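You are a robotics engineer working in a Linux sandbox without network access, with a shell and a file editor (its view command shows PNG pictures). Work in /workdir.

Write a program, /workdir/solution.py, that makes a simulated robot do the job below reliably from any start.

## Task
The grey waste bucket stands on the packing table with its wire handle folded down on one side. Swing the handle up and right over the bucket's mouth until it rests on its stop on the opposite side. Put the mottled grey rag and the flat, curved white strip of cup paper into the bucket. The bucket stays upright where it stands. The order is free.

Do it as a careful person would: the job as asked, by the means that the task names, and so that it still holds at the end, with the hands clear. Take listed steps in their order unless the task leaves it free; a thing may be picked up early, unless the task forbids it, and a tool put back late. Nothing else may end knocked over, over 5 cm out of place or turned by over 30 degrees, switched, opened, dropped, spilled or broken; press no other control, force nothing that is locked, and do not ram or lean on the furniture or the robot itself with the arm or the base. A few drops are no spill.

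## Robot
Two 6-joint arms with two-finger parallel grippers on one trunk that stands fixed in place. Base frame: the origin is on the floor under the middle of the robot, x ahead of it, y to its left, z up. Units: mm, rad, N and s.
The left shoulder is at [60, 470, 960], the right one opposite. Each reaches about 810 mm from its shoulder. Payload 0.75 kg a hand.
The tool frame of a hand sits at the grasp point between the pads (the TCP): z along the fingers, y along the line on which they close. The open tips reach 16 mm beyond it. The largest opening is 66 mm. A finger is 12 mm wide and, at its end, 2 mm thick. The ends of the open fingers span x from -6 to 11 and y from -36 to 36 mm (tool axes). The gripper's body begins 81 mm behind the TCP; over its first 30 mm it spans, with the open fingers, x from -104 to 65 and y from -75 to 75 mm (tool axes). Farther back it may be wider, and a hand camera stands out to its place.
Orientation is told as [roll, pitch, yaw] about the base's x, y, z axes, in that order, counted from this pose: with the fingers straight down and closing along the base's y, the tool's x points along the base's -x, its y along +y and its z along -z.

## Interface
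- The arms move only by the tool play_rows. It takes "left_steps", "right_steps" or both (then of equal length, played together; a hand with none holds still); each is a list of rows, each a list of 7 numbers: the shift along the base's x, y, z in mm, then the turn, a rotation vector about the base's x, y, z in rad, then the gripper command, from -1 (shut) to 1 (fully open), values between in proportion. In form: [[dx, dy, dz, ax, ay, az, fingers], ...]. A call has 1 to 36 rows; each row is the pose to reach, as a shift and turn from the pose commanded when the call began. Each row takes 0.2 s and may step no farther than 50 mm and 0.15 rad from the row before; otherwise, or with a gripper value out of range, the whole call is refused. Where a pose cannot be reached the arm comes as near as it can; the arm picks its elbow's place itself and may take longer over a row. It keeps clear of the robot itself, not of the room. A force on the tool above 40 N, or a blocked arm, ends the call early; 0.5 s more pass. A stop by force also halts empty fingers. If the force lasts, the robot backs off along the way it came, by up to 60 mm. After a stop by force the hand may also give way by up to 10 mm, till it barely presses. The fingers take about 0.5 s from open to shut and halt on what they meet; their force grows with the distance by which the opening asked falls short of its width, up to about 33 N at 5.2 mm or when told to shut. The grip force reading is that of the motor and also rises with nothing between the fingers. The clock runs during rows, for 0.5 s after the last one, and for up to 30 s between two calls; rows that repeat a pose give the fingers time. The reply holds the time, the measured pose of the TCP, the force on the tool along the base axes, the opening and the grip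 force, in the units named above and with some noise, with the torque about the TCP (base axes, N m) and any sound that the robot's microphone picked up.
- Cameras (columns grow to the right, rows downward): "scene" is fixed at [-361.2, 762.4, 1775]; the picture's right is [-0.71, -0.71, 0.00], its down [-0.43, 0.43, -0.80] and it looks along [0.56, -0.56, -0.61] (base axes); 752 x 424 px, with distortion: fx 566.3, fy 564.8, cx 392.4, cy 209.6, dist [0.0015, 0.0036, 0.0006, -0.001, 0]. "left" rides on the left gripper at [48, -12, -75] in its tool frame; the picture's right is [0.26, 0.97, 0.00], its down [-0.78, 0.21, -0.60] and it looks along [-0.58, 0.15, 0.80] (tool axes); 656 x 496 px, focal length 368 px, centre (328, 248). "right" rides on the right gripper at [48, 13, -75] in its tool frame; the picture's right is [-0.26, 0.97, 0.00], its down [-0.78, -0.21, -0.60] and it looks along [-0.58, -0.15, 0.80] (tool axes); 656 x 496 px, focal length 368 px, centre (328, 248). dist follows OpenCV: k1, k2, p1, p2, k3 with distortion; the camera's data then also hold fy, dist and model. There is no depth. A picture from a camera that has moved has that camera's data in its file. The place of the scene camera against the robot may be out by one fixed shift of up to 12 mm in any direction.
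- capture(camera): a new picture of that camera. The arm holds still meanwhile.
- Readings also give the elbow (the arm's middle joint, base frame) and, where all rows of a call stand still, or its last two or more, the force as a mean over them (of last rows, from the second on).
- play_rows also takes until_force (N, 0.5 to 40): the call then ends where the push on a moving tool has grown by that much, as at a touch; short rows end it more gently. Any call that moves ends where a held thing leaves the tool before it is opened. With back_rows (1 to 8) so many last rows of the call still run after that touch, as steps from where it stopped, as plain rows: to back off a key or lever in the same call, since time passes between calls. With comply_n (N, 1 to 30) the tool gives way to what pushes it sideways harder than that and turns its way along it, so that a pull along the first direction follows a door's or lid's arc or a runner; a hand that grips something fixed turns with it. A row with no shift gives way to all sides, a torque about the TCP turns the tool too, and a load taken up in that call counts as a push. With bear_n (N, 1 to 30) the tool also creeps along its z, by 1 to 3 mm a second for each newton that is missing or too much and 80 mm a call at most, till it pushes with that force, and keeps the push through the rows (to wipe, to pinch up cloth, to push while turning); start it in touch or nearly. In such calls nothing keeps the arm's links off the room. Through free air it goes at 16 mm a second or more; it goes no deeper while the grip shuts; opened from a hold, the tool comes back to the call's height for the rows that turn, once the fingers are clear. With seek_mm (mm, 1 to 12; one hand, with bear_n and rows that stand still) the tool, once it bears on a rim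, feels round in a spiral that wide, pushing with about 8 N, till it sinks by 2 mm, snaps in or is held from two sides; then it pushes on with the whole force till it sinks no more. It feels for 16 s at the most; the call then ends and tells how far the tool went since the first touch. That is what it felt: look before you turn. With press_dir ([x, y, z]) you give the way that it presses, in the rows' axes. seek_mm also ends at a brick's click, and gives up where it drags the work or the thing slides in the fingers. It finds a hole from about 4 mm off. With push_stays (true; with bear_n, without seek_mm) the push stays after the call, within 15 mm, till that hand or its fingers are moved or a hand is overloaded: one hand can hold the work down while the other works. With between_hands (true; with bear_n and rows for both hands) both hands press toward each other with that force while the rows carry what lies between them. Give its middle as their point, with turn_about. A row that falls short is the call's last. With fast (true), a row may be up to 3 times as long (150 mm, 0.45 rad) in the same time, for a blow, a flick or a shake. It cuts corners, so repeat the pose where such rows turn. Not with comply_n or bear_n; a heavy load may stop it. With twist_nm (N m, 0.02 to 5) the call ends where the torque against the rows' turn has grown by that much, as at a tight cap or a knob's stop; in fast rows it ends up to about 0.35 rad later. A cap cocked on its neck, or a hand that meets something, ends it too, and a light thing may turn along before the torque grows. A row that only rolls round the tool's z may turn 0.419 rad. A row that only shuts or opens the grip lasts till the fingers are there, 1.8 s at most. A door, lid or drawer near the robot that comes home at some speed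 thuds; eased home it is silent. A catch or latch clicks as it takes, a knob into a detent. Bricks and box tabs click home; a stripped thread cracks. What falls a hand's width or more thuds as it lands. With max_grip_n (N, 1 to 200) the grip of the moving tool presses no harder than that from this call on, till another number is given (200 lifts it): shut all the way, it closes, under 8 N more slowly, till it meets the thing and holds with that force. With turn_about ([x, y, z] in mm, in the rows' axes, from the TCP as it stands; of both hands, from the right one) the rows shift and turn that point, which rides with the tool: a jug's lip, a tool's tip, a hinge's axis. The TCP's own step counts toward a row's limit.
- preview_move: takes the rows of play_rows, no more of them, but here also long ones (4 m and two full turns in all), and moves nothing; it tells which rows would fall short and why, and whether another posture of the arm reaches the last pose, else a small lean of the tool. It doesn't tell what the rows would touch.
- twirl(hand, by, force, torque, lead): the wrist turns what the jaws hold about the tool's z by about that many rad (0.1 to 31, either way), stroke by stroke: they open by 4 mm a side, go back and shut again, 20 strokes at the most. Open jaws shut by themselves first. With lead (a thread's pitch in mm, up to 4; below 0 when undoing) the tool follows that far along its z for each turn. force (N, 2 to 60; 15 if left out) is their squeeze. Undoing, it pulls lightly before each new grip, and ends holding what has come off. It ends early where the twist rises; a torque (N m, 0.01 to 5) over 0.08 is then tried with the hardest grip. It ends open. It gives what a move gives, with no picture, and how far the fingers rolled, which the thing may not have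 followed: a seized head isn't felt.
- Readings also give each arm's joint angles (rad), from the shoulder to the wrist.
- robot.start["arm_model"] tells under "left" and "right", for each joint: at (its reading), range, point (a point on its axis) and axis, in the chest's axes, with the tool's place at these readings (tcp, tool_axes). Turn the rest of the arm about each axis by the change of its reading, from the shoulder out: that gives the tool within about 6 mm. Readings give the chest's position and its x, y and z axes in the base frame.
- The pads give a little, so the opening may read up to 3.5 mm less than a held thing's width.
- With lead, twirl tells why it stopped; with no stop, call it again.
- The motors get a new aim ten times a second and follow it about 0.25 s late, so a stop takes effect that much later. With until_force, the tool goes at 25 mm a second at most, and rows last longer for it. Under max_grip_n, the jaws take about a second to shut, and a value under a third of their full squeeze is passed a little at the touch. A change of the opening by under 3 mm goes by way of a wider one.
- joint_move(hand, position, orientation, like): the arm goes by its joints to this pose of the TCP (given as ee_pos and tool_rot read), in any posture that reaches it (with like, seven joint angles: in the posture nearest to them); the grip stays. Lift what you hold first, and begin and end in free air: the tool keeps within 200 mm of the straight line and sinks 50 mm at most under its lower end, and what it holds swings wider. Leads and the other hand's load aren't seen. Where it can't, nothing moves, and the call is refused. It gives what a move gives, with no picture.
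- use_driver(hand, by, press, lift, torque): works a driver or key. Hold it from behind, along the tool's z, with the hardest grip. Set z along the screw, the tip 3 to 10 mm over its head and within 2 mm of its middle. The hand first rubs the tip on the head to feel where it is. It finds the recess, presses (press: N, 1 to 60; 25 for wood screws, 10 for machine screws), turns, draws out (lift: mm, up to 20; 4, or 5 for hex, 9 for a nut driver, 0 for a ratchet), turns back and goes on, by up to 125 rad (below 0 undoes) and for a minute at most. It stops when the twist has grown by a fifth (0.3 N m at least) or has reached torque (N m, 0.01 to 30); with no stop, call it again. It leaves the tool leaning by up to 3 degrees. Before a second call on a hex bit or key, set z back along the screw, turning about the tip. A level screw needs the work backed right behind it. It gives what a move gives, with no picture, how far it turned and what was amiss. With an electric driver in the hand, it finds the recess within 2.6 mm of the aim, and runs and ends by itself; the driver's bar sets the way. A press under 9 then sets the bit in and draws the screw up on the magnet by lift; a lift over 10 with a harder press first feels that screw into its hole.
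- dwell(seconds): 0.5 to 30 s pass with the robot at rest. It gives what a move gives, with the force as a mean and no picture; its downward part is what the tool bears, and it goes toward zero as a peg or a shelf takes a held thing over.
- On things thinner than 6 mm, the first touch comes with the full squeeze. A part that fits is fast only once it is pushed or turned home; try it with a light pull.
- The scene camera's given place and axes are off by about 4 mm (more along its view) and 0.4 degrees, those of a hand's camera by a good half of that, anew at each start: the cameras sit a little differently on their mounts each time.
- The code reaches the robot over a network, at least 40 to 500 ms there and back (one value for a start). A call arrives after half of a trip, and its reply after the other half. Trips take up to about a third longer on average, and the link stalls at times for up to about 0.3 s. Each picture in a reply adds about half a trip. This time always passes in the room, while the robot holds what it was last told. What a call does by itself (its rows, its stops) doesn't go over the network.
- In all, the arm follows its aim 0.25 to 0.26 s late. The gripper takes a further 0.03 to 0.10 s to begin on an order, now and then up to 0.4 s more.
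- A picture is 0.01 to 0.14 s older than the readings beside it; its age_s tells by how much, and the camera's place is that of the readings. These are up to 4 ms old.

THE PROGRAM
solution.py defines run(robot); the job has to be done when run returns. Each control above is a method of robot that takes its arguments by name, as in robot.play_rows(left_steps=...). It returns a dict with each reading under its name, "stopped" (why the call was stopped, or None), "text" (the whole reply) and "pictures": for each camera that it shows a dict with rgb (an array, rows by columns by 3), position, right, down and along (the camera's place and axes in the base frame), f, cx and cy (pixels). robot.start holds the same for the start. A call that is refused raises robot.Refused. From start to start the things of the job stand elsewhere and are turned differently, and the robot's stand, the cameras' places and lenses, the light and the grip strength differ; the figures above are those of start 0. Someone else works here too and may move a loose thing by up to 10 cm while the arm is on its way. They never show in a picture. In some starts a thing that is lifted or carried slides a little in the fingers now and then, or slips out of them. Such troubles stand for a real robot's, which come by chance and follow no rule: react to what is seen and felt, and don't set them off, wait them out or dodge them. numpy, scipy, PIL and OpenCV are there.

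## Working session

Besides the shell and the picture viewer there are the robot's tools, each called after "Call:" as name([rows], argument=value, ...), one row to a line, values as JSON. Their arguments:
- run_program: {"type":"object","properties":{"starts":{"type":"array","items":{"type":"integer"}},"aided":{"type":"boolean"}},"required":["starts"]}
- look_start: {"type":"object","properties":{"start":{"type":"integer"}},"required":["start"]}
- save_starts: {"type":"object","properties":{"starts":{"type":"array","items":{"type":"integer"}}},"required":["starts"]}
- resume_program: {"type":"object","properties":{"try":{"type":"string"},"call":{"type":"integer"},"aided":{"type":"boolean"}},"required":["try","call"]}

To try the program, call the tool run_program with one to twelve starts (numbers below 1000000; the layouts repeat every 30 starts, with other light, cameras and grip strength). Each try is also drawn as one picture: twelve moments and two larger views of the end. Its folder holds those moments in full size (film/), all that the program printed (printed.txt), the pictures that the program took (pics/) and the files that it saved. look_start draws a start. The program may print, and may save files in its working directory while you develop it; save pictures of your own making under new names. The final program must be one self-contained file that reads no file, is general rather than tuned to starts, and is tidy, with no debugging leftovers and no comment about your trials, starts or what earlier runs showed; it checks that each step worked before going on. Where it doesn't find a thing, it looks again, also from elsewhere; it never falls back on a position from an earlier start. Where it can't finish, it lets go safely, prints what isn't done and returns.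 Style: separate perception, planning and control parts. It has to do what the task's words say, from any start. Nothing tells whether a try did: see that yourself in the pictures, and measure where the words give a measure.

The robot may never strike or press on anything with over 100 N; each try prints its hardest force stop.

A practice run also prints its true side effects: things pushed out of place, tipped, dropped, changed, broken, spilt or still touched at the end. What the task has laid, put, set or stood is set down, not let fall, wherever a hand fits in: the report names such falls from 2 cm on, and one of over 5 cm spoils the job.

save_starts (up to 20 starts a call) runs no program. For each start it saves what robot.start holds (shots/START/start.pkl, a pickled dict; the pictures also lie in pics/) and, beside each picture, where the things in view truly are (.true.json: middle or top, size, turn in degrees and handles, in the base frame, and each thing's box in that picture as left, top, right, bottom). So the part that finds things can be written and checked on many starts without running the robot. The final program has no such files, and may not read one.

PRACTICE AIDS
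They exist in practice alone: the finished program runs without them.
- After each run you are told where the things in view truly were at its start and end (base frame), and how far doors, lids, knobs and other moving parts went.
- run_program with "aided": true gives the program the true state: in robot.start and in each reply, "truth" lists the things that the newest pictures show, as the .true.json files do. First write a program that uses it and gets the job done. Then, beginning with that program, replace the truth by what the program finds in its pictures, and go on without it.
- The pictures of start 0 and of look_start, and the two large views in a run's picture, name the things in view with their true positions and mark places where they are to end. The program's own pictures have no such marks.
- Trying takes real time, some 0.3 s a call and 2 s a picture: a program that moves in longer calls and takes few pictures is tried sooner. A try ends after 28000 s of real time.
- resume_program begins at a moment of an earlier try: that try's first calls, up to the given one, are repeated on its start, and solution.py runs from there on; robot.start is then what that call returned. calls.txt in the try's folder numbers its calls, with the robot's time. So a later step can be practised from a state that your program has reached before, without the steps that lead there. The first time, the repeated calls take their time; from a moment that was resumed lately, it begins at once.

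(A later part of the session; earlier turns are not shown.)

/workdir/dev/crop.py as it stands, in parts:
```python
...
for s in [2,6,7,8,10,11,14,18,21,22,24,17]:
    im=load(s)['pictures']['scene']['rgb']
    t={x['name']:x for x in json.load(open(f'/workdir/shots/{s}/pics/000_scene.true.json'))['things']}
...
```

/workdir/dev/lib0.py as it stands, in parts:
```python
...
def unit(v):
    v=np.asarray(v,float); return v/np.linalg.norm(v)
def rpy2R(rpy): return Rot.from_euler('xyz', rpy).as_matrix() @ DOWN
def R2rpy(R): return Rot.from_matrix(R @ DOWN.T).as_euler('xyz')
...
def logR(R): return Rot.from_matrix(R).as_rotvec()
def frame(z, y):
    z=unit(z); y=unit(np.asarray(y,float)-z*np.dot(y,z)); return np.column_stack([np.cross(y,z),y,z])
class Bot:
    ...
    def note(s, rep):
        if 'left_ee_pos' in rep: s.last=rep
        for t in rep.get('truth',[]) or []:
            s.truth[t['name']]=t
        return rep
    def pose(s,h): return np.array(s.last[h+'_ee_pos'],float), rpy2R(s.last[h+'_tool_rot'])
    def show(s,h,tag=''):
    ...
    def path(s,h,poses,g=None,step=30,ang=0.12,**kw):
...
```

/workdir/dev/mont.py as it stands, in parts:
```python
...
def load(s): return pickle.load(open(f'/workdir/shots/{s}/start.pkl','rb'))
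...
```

View /workdir/v/a.png

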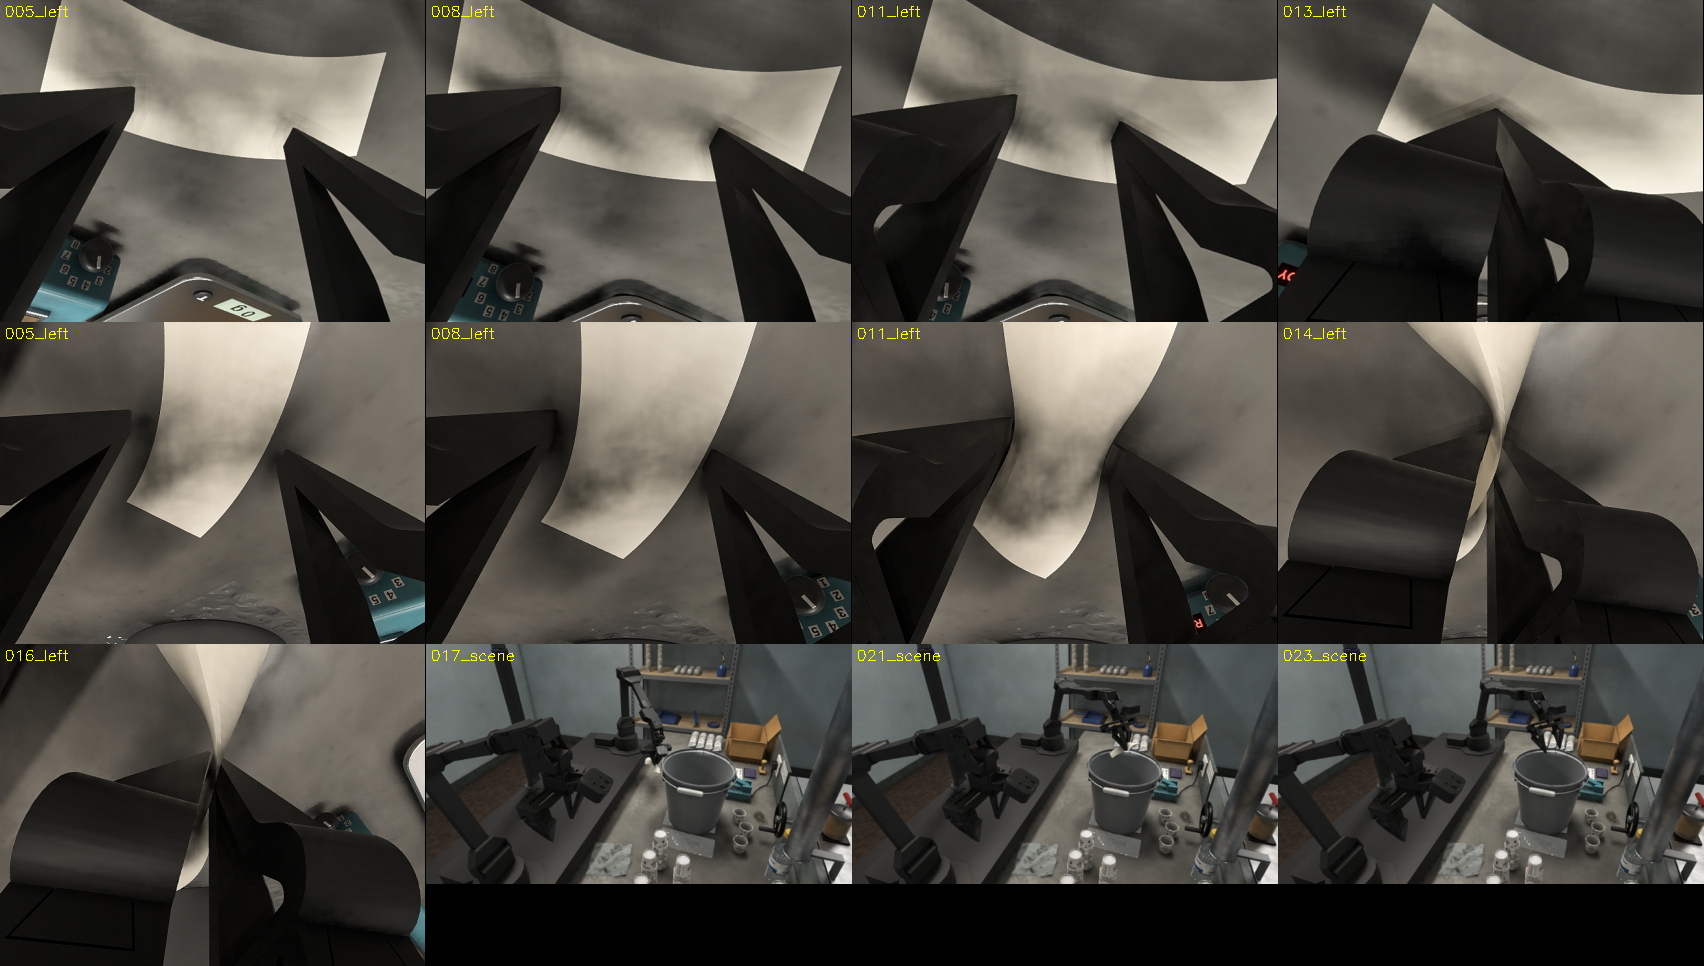

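```bash
cd /workdir; cat > dev/geo.py <<'E'
import numpy as np, cv2, json, pickle
from lib0 import *
def loadpic(path):
    d=json.load(open(path[:-4]+'.json')); d={k:(np.array(v) if isinstance(v,list) else v) for k,v in d.items()}
    d['rgb']=cv2.imread(path)[...,::-1].copy(); return d
def camR(p): return np.column_stack([p['right'],p['down'],p['along']])
def proj(p,X):
    q=(np.atleast_2d(X)-p['position'])@camR(p); x=q[:,0]/q[:,2]; y=q[:,1]/q[:,2]
    if 'dist' in p:
        k1,k2,p1,p2,k3=p['dist']; r=x*x+y*y; s=1+k1*r+k2*r*r+k3*r**3
        x,y=x*s+2*p1*x*y+p2*(r+2*x*x), y*s+p1*(r+2*y*y)+2*p2*x*y
    return np.column_stack([p['f']*x+p['cx'],p.get('fy',p['f'])*y+p['cy']])
def ray(p,uv):
    uv=np.atleast_2d(uv).astype(float)
    d=np.column_stack([(uv[:,0]-p['cx'])/p['f'],(uv[:,1]-p['cy'])/p.get('fy',p['f']),np.ones(len(uv))])
    return d@camR(p).T
def hit(p,uv,z):
    d=ray(p,uv); return p['position']+d*((z-p['position'][2])/d[:,2])[:,None]
def truth(s): return {x['name']:x for c in('left','right','scene') for x in json.load(open(f'/workdir/shots/{s}/pics/000_{c}.true.json'))['things']}
def start(s): return pickle.load(open(f'/workdir/shots/{s}/start.pkl','rb'))
E
cat > dev/hull.py <<'E'
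from geo import *
# draw boxes in the tool frame over enlarged crops of the hands
import sys
boxes=[((-104,65),(-75,75),(-111,-81),(0,255,0)),((-30,30),(-100,100),(-125,-81),(255,0,0))]
ims=[]
for s,h in [(6,'right'),(11,'right'),(11,'left'),(10,'right'),(26,'left'),(25,'left'),(3,'left'),(27,'left'),(24,'left')]:
    st=start(s); p=st['pictures']['scene']; T=np.array(st[h+'_ee_pos']); R=rpy2R(st[h+'_tool_rot'])
    c=proj(p,T+R@[-15,0,-100])[0]; d=np.linalg.norm(T-p['position']); w=190*p['f']/d; k=280/w
    M=np.array([[k,0,280-k*c[0]],[0,k,280-k*c[1]]]); im=cv2.warpAffine(p['rgb'],M,(560,560),flags=cv2.INTER_CUBIC)
    im=(255*(im/255.)**0.55).astype(np.uint8)
    for bx,by,bz,col in boxes:
        C=np.array([[x,y,z] for x in bx for y in by for z in bz]); uv=proj(p,T+C@R.T)*k+M[:,2]
        for i in range(8):
            for j in (1,2,4):
                if not i&j: cv2.line(im,tuple(uv[i].astype(int)),tuple(uv[i|j].astype(int)),col,1)
    for q in ([0,0,0],[0,0,-200],[48,0,-75],[0,33,16],[0,-33,16]): cv2.circle(im,tuple((proj(p,T+R@q)[0]*k+M[:,2]).astype(int)),3,(255,255,0),-1)
    cv2.putText(im,f'{s}{h}',(5,20),0,.7,(255,255,0),2); ims.append(im)
cv2.imwrite('/workdir/v/a.png',np.vstack([np.hstack(ims[i:i+3]) for i in (0,3,6)])[...,::-1])
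E
cd dev; python3 hull.py
```

```text
(no output)
```

View /workdir/v/a.png

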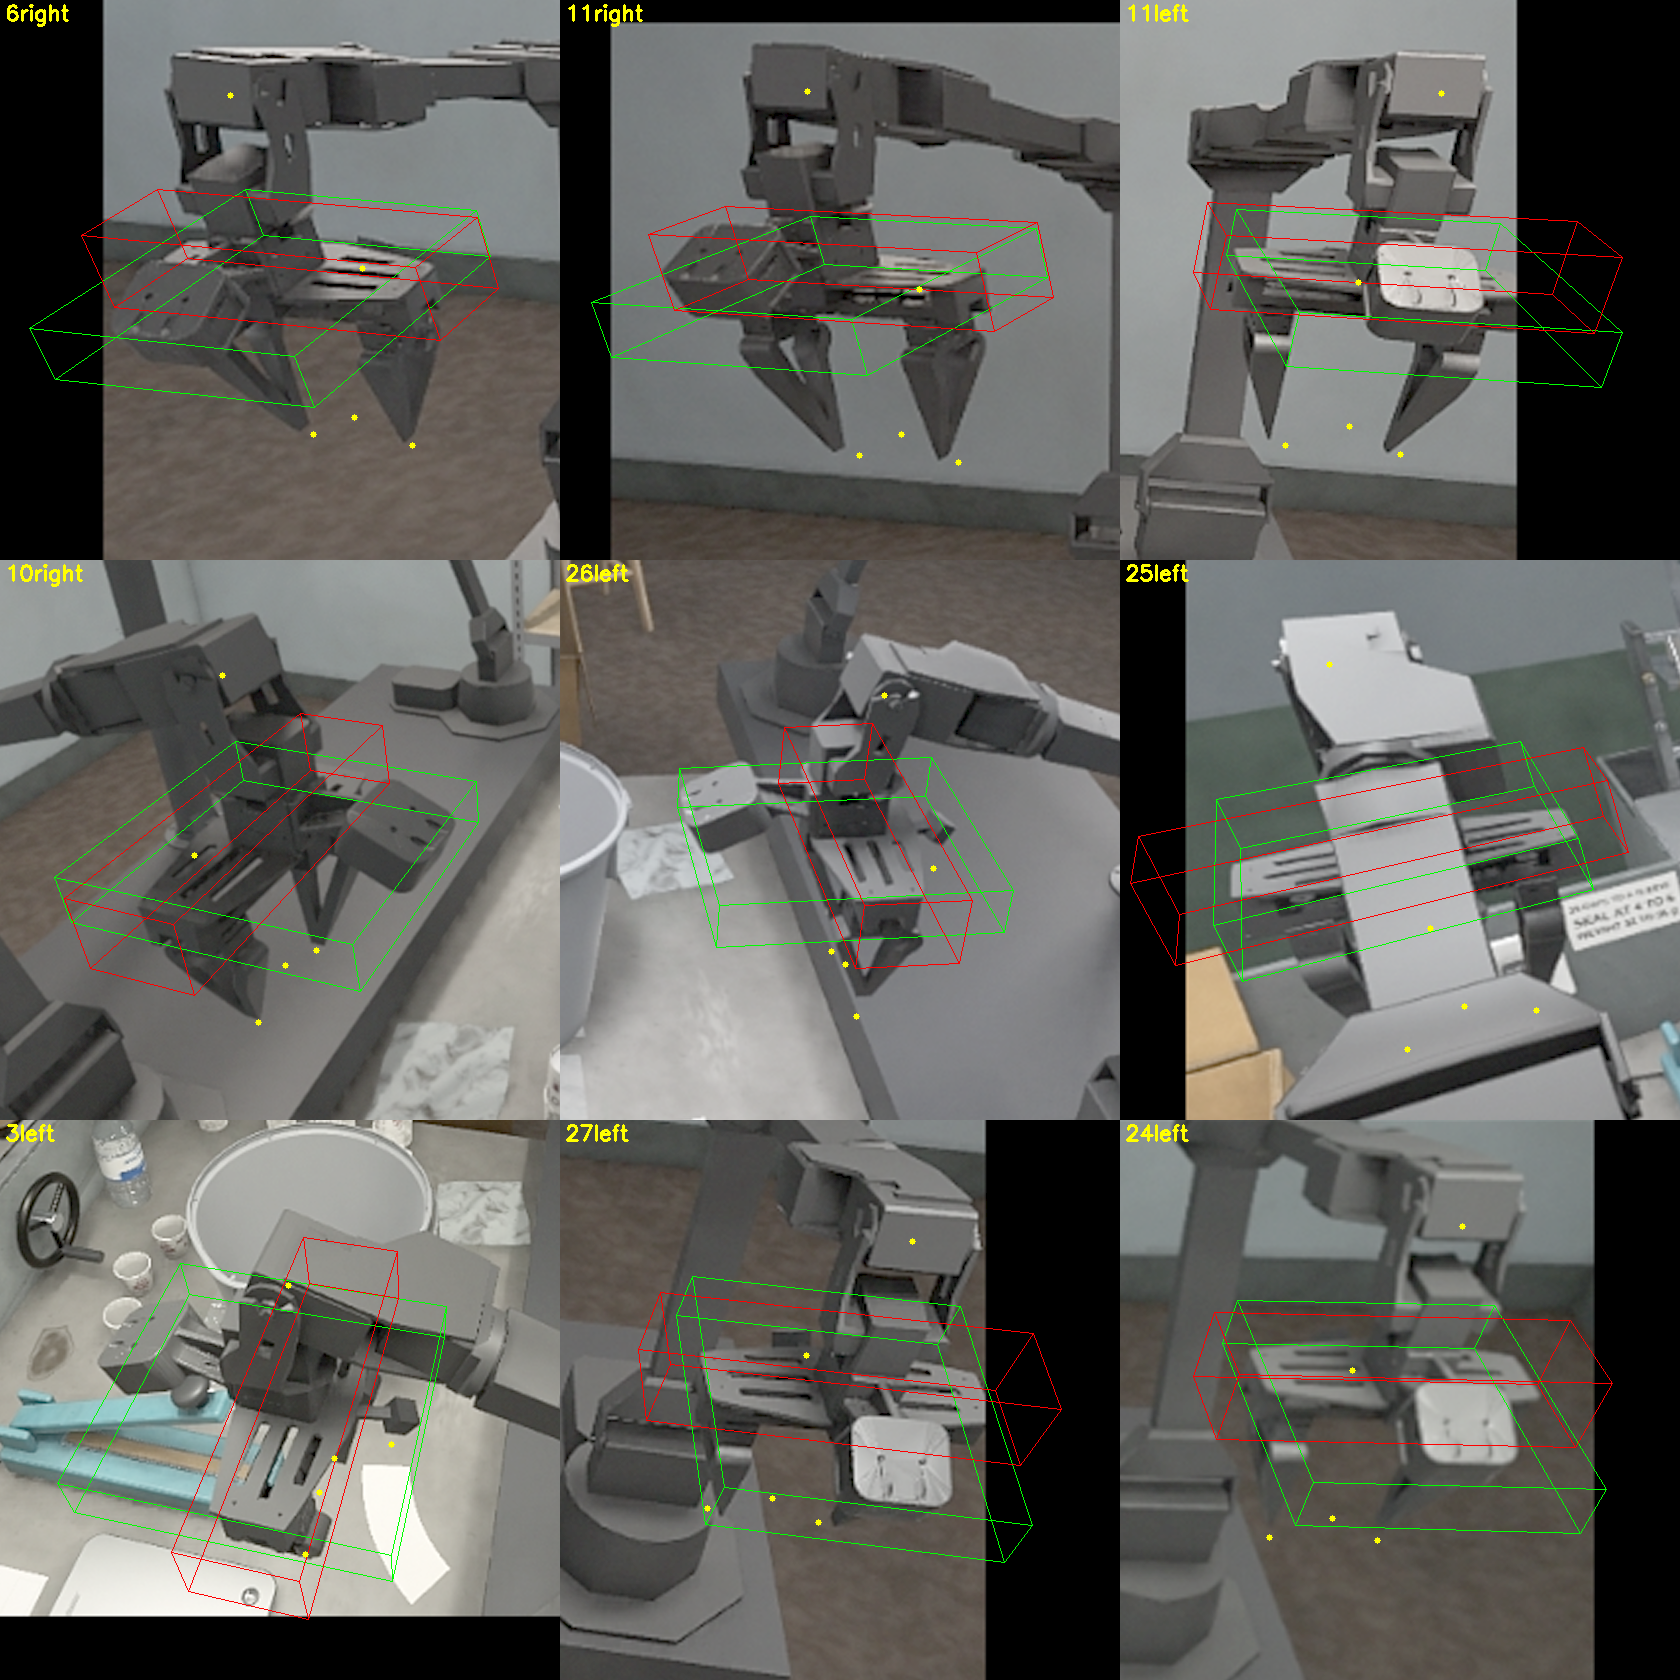

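```bash
cd /workdir; cat > dev/kin.py <<'E'
from lib0 import *
Z=np.array([0,0,1.])
SH={'left':np.array([60,470,960.]),'right':np.array([60,-470,960.])}
SG={'left':np.array([-1,1,1,-1,1,-1.]),'right':np.ones(6)}
L1,L2,L3,BEND=305.9,300.0,200.0,0.1974
LO=np.array([-3.054,-1.815,0.035,-3.054,-1.8326,-3.054]); HI=np.array([3.054,1.2217,3.1067,3.054,2.199,3.054])
def Rz(a): c,s=np.cos(a),np.sin(a); return np.array([[c,-s,0],[s,c,0],[0,0,1]])
def Ry(a): c,s=np.cos(a),np.sin(a); return np.array([[c,0,s],[0,1,0],[-s,0,c]])
def fk(h,q):
    B=Rz(q[0]); E=SH[h]+B@Ry(q[1]+BEND)[:,2]*L1; F=B@Ry(q[1]+q[2]); W=E+F[:,2]*L2
    R=F@Rz(q[3])@Ry(q[4])@Rz(q[5]); return W+R[:,2]*L3,R,E,W
def ik(h,p,R):
    w=p-R[:,2]*L3-SH[h]; d=np.linalg.norm(w)
    if d>L1+L2-1e-6 or d<60: return []
    th=np.arctan2(w[1],w[0]); a=np.arctan2(np.hypot(w[0],w[1]),w[2])
    a1=a-np.arccos((L1**2+d*d-L2**2)/(2*L1*d)); a2=a+np.arccos((L2**2+d*d-L1**2)/(2*L2*d))
    M=(Rz(th)@Ry(a2)).T@R; b=np.arccos(np.clip(M[2,2],-1,1)); r1=np.arctan2(M[1,2],M[0,2]); r2=np.arctan2(M[2,1],-M[2,0])
    wr=lambda x:(x+np.pi)%(2*np.pi)-np.pi
    out=[np.array([th,a1-BEND,a2-a1+BEND,*x]) for x in((r1,b,r2),(wr(r1+np.pi),-b,wr(r2+np.pi)))]
    return [q for q in out if np.all(q>LO) and np.all(q<HI)]
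def q6(h,q7): return np.delete(np.array(q7),2)*SG[h]
def q7(h,q): return [float(x) for x in np.insert(q*SG[h],2,0)]
CAM={'left':(np.array([48,-12,-75.]),np.array([[.26,.97,0],[-.78,.21,-.6],[-.58,.15,.8]]).T),
     'right':(np.array([48,13,-75.]),np.array([[-.26,.97,0],[-.78,-.21,-.6],[-.58,-.15,.8]]).T)}
def fmask(h):
    m=np.zeros((496,656),np.uint8)
    cv2.fillPoly(m,[np.array([(0,145),(211,134),(209,165),(10,496),(0,496)]),np.array([(458,197),(656,315),(656,496),(497,496),(446,220)])],1)
    m=cv2.dilate(m,np.ones((25,25),np.uint8)); return m if h=='left' else m[:,::-1]
FM={h:fmask(h) for h in CAM}
def seen(h,p,R,X):
    c,C=CAM[h]; q=((X-p)@R-c)@C; z=np.maximum(q[:,2],1); u=(368*q[:,0]/z+328); v=(368*q[:,1]/z+248)
    ok=(q[:,2]>20)&(u>8)&(u<648)&(v>8)&(v<488)
    return ok&(FM[h][np.clip(v,0,495).astype(int),np.clip(u,0,655).astype(int)]==0)
if __name__=='__main__':
    for h,q in(('right',[0.92,0.714,0.0,0.499,0.021,0.955,-0.019]),('right',[0.489,0.138,0.0,1.974,1.318,0.901,-0.321]),('left',[0.644,0.283,0.0,2.375,0.003,0.485,-0.365])):
        p,R,E,W=fk(h,q6(h,q)); print(p,np.round(R2rpy(R),3).tolist(),[np.round(x,3).tolist() for x in ik(h,p,R)])
    rng=np.random.default_rng(0); a=np.linspace(0,6.28,60)
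    for h,B in(('left',(450,60)),('right',(450,60)),('left',(544,78)),('right',(491,-23)),('right',(442,139))):
        X=np.column_stack([B[0]+150*np.cos(a),B[1]+150*np.sin(a),0*a+1005]); th=np.arctan2(B[1]-SH[h][1],B[0]-60); res=[]
        for i in range(20000):
            q=np.array([th+rng.normal()*.1,rng.uniform(-.3,.7),rng.uniform(.45,1.4),0,rng.uniform(0.3,2.1),rng.uniform(-2.95,2.95)])
            p,R,E,W=fk(h,q)
            if p[2]<1100: continue
            c=p+R@CAM[h][0]; d=c-[*B,1016]; el=np.degrees(np.arctan2(np.hypot(*d[:2]),d[2]))
            res.append((seen(h,p,R,X).mean()-el*0.005,seen(h,p,R,X).mean(),el,np.linalg.norm(d),p,q))
        res.sort(key=lambda r:-r[0])
        print(h,B)
        for r in res[:4]: print('  ',np.round(r[1:4],2).tolist(),r[4],np.round(r[5],2).tolist())
E
cd dev; python3 kin.py
```

```text
[ 474.2   79.6 1140. ] [0.007, -0.974, 0.932] [[0.92, 0.714, 0.499, 0.021, 0.955, -0.019]]
[ 380.7 -127.4  996.7] [1.061, -0.005, -0.025] [[0.489, 0.138, 1.974, 1.318, 0.901, -0.321], [0.489, 0.138, 1.974, -1.824, -0.901, 2.821]]
[284.2 301.3 765.7] [-0.002, 0.001, -1.006] [[-0.644, 0.283, 2.375, -0.003, 0.485, 0.365]]
left (450, 60)
   [1.0, 11.02, 401.07] [ 411.2   82.2 1326.1] [-0.83, 0.31, 0.47, 0.0, 1.4, -2.91]
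   [1.0, 18.08, 503.33] [ 382.6  138.9 1421.5] [-0.8, 0.14, 0.48, 0.0, 1.31, -2.93]
   [1.0, 23.39, 553.87] [ 324.4  167.9 1453.3] [-0.85, -0.0, 0.54, 0.0, 1.37, -2.95]
   [1.0, 23.55, 465.64] [ 331.4  119.7 1373.4] [-0.91, -0.19, 1.17, 0.0, 0.89, -2.89]
right (450, 60)
   [1.0, 23.56, 489.34] [ 346.6  -36.6 1392.9] [0.99, 0.24, 0.49, 0.0, 1.18, 2.77]
   [1.0, 24.22, 491.32] [ 340.1  -40.7 1391.4] [0.99, 0.21, 0.53, 0.0, 1.18, 2.8]
   [1.0, 26.62, 539.21] [ 335.   -74.8 1435.7] [0.96, 0.05, 0.72, 0.0, 0.98, 2.93]
   [1.0, 27.72, 509.99] [ 408.2 -109.9 1402.9] [0.8, 0.14, 0.63, 0.0, 1.11, -2.91]
left (544, 78)
   [1.0, 21.17, 466.12] [ 448.5  141.8 1378.6] [-0.7, 0.11, 0.75, 0.0, 1.05, -2.89]
   [1.0, 21.8, 467.12] [ 435.1  155.  1369.3] [-0.7, 0.22, 0.48, 0.0, 1.4, -2.88]
   [1.0, 22.14, 443.52] [ 420.5  101.8 1348.9] [-0.8, 0.17, 0.69, 0.0, 1.18, -2.76]
   [1.0, 22.16, 451.09] [ 436.9  133.4 1359.9] [-0.73, 0.06, 0.87, 0.0, 1.02, -2.94]
right (491, -23)
   [1.0, 21.34, 487.67] [ 377.8  -81.5 1396.9] [0.89, 0.21, 0.5, 0.0, 1.23, 2.8]
   [1.0, 22.98, 511.73] [ 367.8  -94.7 1419.2] [0.88, 0.1, 0.65, 0.0, 1.1, 2.81]
   [1.0, 25.15, 519.99] [ 360.  -115.9 1420.7] [0.87, -0.02, 0.83, 0.0, 1.0, 2.8]
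   [1.0, 25.16, 496.78] [ 356.  -105.4 1394.4] [0.89, -0.02, 0.87, 0.0, 1.05, 2.84]
right (442, 139)
   [1.0, 29.28, 493.41] [ 372.9  -26.2 1382. ] [0.96, 0.16, 0.78, 0.0, 0.85, 2.94]
   [1.0, 30.79, 449.54] [ 286.1   46.  1327.8] [1.16, 0.28, 0.65, 0.0, 1.06, 2.58]
   [1.0, 31.04, 436.87] [ 340.2    6.1 1321.8] [1.04, 0.09, 1.05, 0.0, 0.71, 2.91]
   [1.0, 31.67, 549.79] [ 287.3  -20.1 1424.3] [1.1, 0.08, 0.76, 0.0, 0.88, 2.68]
```

```bash
cd /workdir; cat > dev/mover.py <<'E'
from kin import *
def box(x,y,z,n=(3,3,2)):
    return np.array([[a,b,c] for a in np.linspace(*x,n[0]) for b in np.linspace(*y,n[1]) for c in np.linspace(*z,n[2])])
HAND=np.vstack([box((-6,11),(-36,36),(0,16),(2,2,2)),box((-18,22),(-60,60),(-55,-40),(2,2,2)),box((-28,28),(-77,77),(-102,-60),(2,5,2)),box((-108,-60),(-23,23),(-125,-80),(2,2,2)),box((45,65),(-24,24),(-92,-70),(2,2,2)),box((-32,32),(-35,35),(-225,-110),(2,2,4))])
def clear(h,q,B,zmin=915):
    p,R,E,W=fk(h,q); X=p+HAND@R.T; X=np.vstack([X,np.linspace(E,W,8)-[0,0,35]])
    d=np.maximum(np.hypot(X[:,0]-B[0],X[:,1]-B[1])-150,X[:,2]-1020)
    return min(d.min(),X[:,2].min()-zmin+10)
class Mover(Bot):
    def __init__(s,robot):
        super().__init__(robot); s.cmd={h:(np.array([300,SH[h][1],1160.]),DOWN) for h in SH}; s.log=[]; s.qc={h:s.q(h) for h in SH}
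    def q(s,h): return q6(h,s.last[h+'_joint angles'])
    def jm(s,h,q):
        p,R,_,_=fk(h,q); rep=s.note(s.r.joint_move(hand=h,position=p.tolist(),orientation=R2rpy(R).tolist(),like=q7(h,q))); s.cmd[h]=(p,R); s.qc[h]=q; return rep
    def rows(s,h,poses,**kw):
        while poses:
            ch,poses=poses[:36],poses[36:]; p0,R0=s.cmd[h]
            rep=s.note(s.r.play_rows(**{h+'_steps':[[*map(float,a-p0),*map(float,logR(b@R0.T)),s.g[h]] for a,b in ch]},**kw)); s.cmd[h]=ch[-1]
        return rep
    def line(s,h,p1,R1=None,step=20):
        p,R=s.cmd[h]; R1=R if R1 is None else R1; w=logR(R1@R.T); n=max(1,int(np.ceil(max(np.linalg.norm(p1-p)/step,np.linalg.norm(w)/0.12))))
        rep=s.rows(h,[(p+(p1-p)*k/n,rv(w*k/n)@R) for k in range(1,n+1)]); c=ik(h,p1,R1); s.qc[h]=min(c,key=lambda x:np.abs(x-s.q(h)).max()); return rep
    def safe(s,h,q,B,zmin=915):
        ok=lambda a,b: min(clear(h,a+(b-a)*t,B,zmin) for t in np.linspace(0,1,25))>8
        a=s.qc[h]
        if ok(a,q): return s.jm(h,q)
        rng=np.random.default_rng(0)
        for i in range(300):
            m=(a+q)/2+rng.normal(size=6)*0.2*(1+i/50); m[1]-=0.2
            if np.all(m>LO+.1) and np.all(m<HI-.1) and abs(m[4])>.2 and ok(a,m) and ok(m,q): s.jm(h,m); return s.jm(h,q)
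        raise RuntimeError('no path')
    def shot(s,h,tag):
        rep=s.cap(h); s.log.append(dict(tag=tag,h=h,pic=rep['pictures'][h],cmd=s.cmd[h],qc=s.qc[h],q=s.q(h),pose=s.pose(h),truth=dict(s.truth),F=s.last[h+'_force']))
        print(tag,h,'dp',s.pose(h)[0]-s.cmd[h][0],'dq(mrad)',(s.q(h)-s.qc[h])*1000,'q',np.round(s.qc[h],2).tolist())
    def save(s): pickle.dump(s.log,open('log.pkl','wb'))
E
cat > solution.py <<'E'
import sys,time; sys.path.insert(0,'/workdir/dev')
from mover import *
def best(h,p,R,near):
    c=ik(h,p,R); return min(c,key=lambda x:np.abs(x-near).sum()) if c else None
def look(h,target,dist,az,el,spin=0):
    # camera at dist from the target, which sits in the free upper part of the picture
    d=np.array([np.sin(el)*np.cos(az),np.sin(el)*np.sin(az),-np.cos(el)]); c,C=CAM[h]
    dt=C@unit([0,-0.33,1]); side=np.array([-np.sin(az),np.cos(az),0])
    R=rv(d*spin)@frame(d,side)@frame(dt,[0,1,0]).T
    return target-d*dist-R@c,R
def run(robot):
    b=Mover(robot); T=b.truth; B=np.array(T['waste bucket']['centre']); yaw=np.radians(T['waste bucket']['yaw']); P=np.array([B[0],B[1],995.])
    for h,name in(('left','paper cup blank'),('right','cotton rag')):
        m=np.array(T[name]['centre']); th=np.arctan2(m[1]-SH[h][1],m[0]-60)
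        views=[(350,th,.1,0),(220,th,.1,0),(220,th+1,.1,0),(220,th-1,.1,0),(300,th,.5,0),(160,th,.3,0)] if h=='left' else [(380,th,.1,0),(250,th,.1,0)]
        for v in views:
            p,R=look(h,m,*v); q=best(h,p,R,b.qc[h])
            if q is None or clear(h,q,B,790)<15: print('skip',v); continue
            b.safe(h,q,B,790); b.shot(h,name[:5])
        b.line(h,b.cmd[h][0]+[0,0,200])
        th=np.arctan2(B[1]-SH[h][1],B[0]-60); sg=-1 if h=='left' else 1
        for q in([th,0.1,0.75,0,1.15,sg*2.85],[th,0.3,0.75,0,1.3,sg*2.85]):
            b.safe(h,np.array(q),B); b.shot(h,'over')
        if h=='left': b.safe(h,np.array([0,-.335,1.585,0,1.9,0]),B)
    h='right'; u=np.array([np.sin(yaw),-np.cos(yaw),0]); a=np.cross(Z,u)
    if a@[1,1,0]<0: a=-a
    g=np.radians(38); w=P+145*(np.sin(g)*u-np.cos(g)*a)-5*Z
    z=unit(a*np.cos(.25)-Z*np.sin(.25))
    Rtop=frame(z,np.cross(z,Z)); Rside=frame(z,np.cross(z,-u))
    b.g[h]=1
    for tag,p,R in(('top',w-z*70+Z*70,Rtop),('top',w-z*50+Z*35,Rtop),('side',w-z*70+Z*10,Rside),('side',w-z*45,Rside),('side',w-z*45-Z*20,Rside),('side',w-z*45+Z*20,Rside)):
        c=ik(h,p,R); print(tag,[np.round(x,2).tolist() for x in c])
        if not c: continue
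        q=best(h,p,R,b.qc[h])
        if tag=='top' and p[2]>1060: b.safe(h,q,B)
        elif np.abs(q-b.qc[h]).max()<2: b.line(h,p,R)
        else: b.jm(h,q)
        b.shot(h,tag)
    b.cap('scene'); b.save()
E
```

```text
(no output)
```

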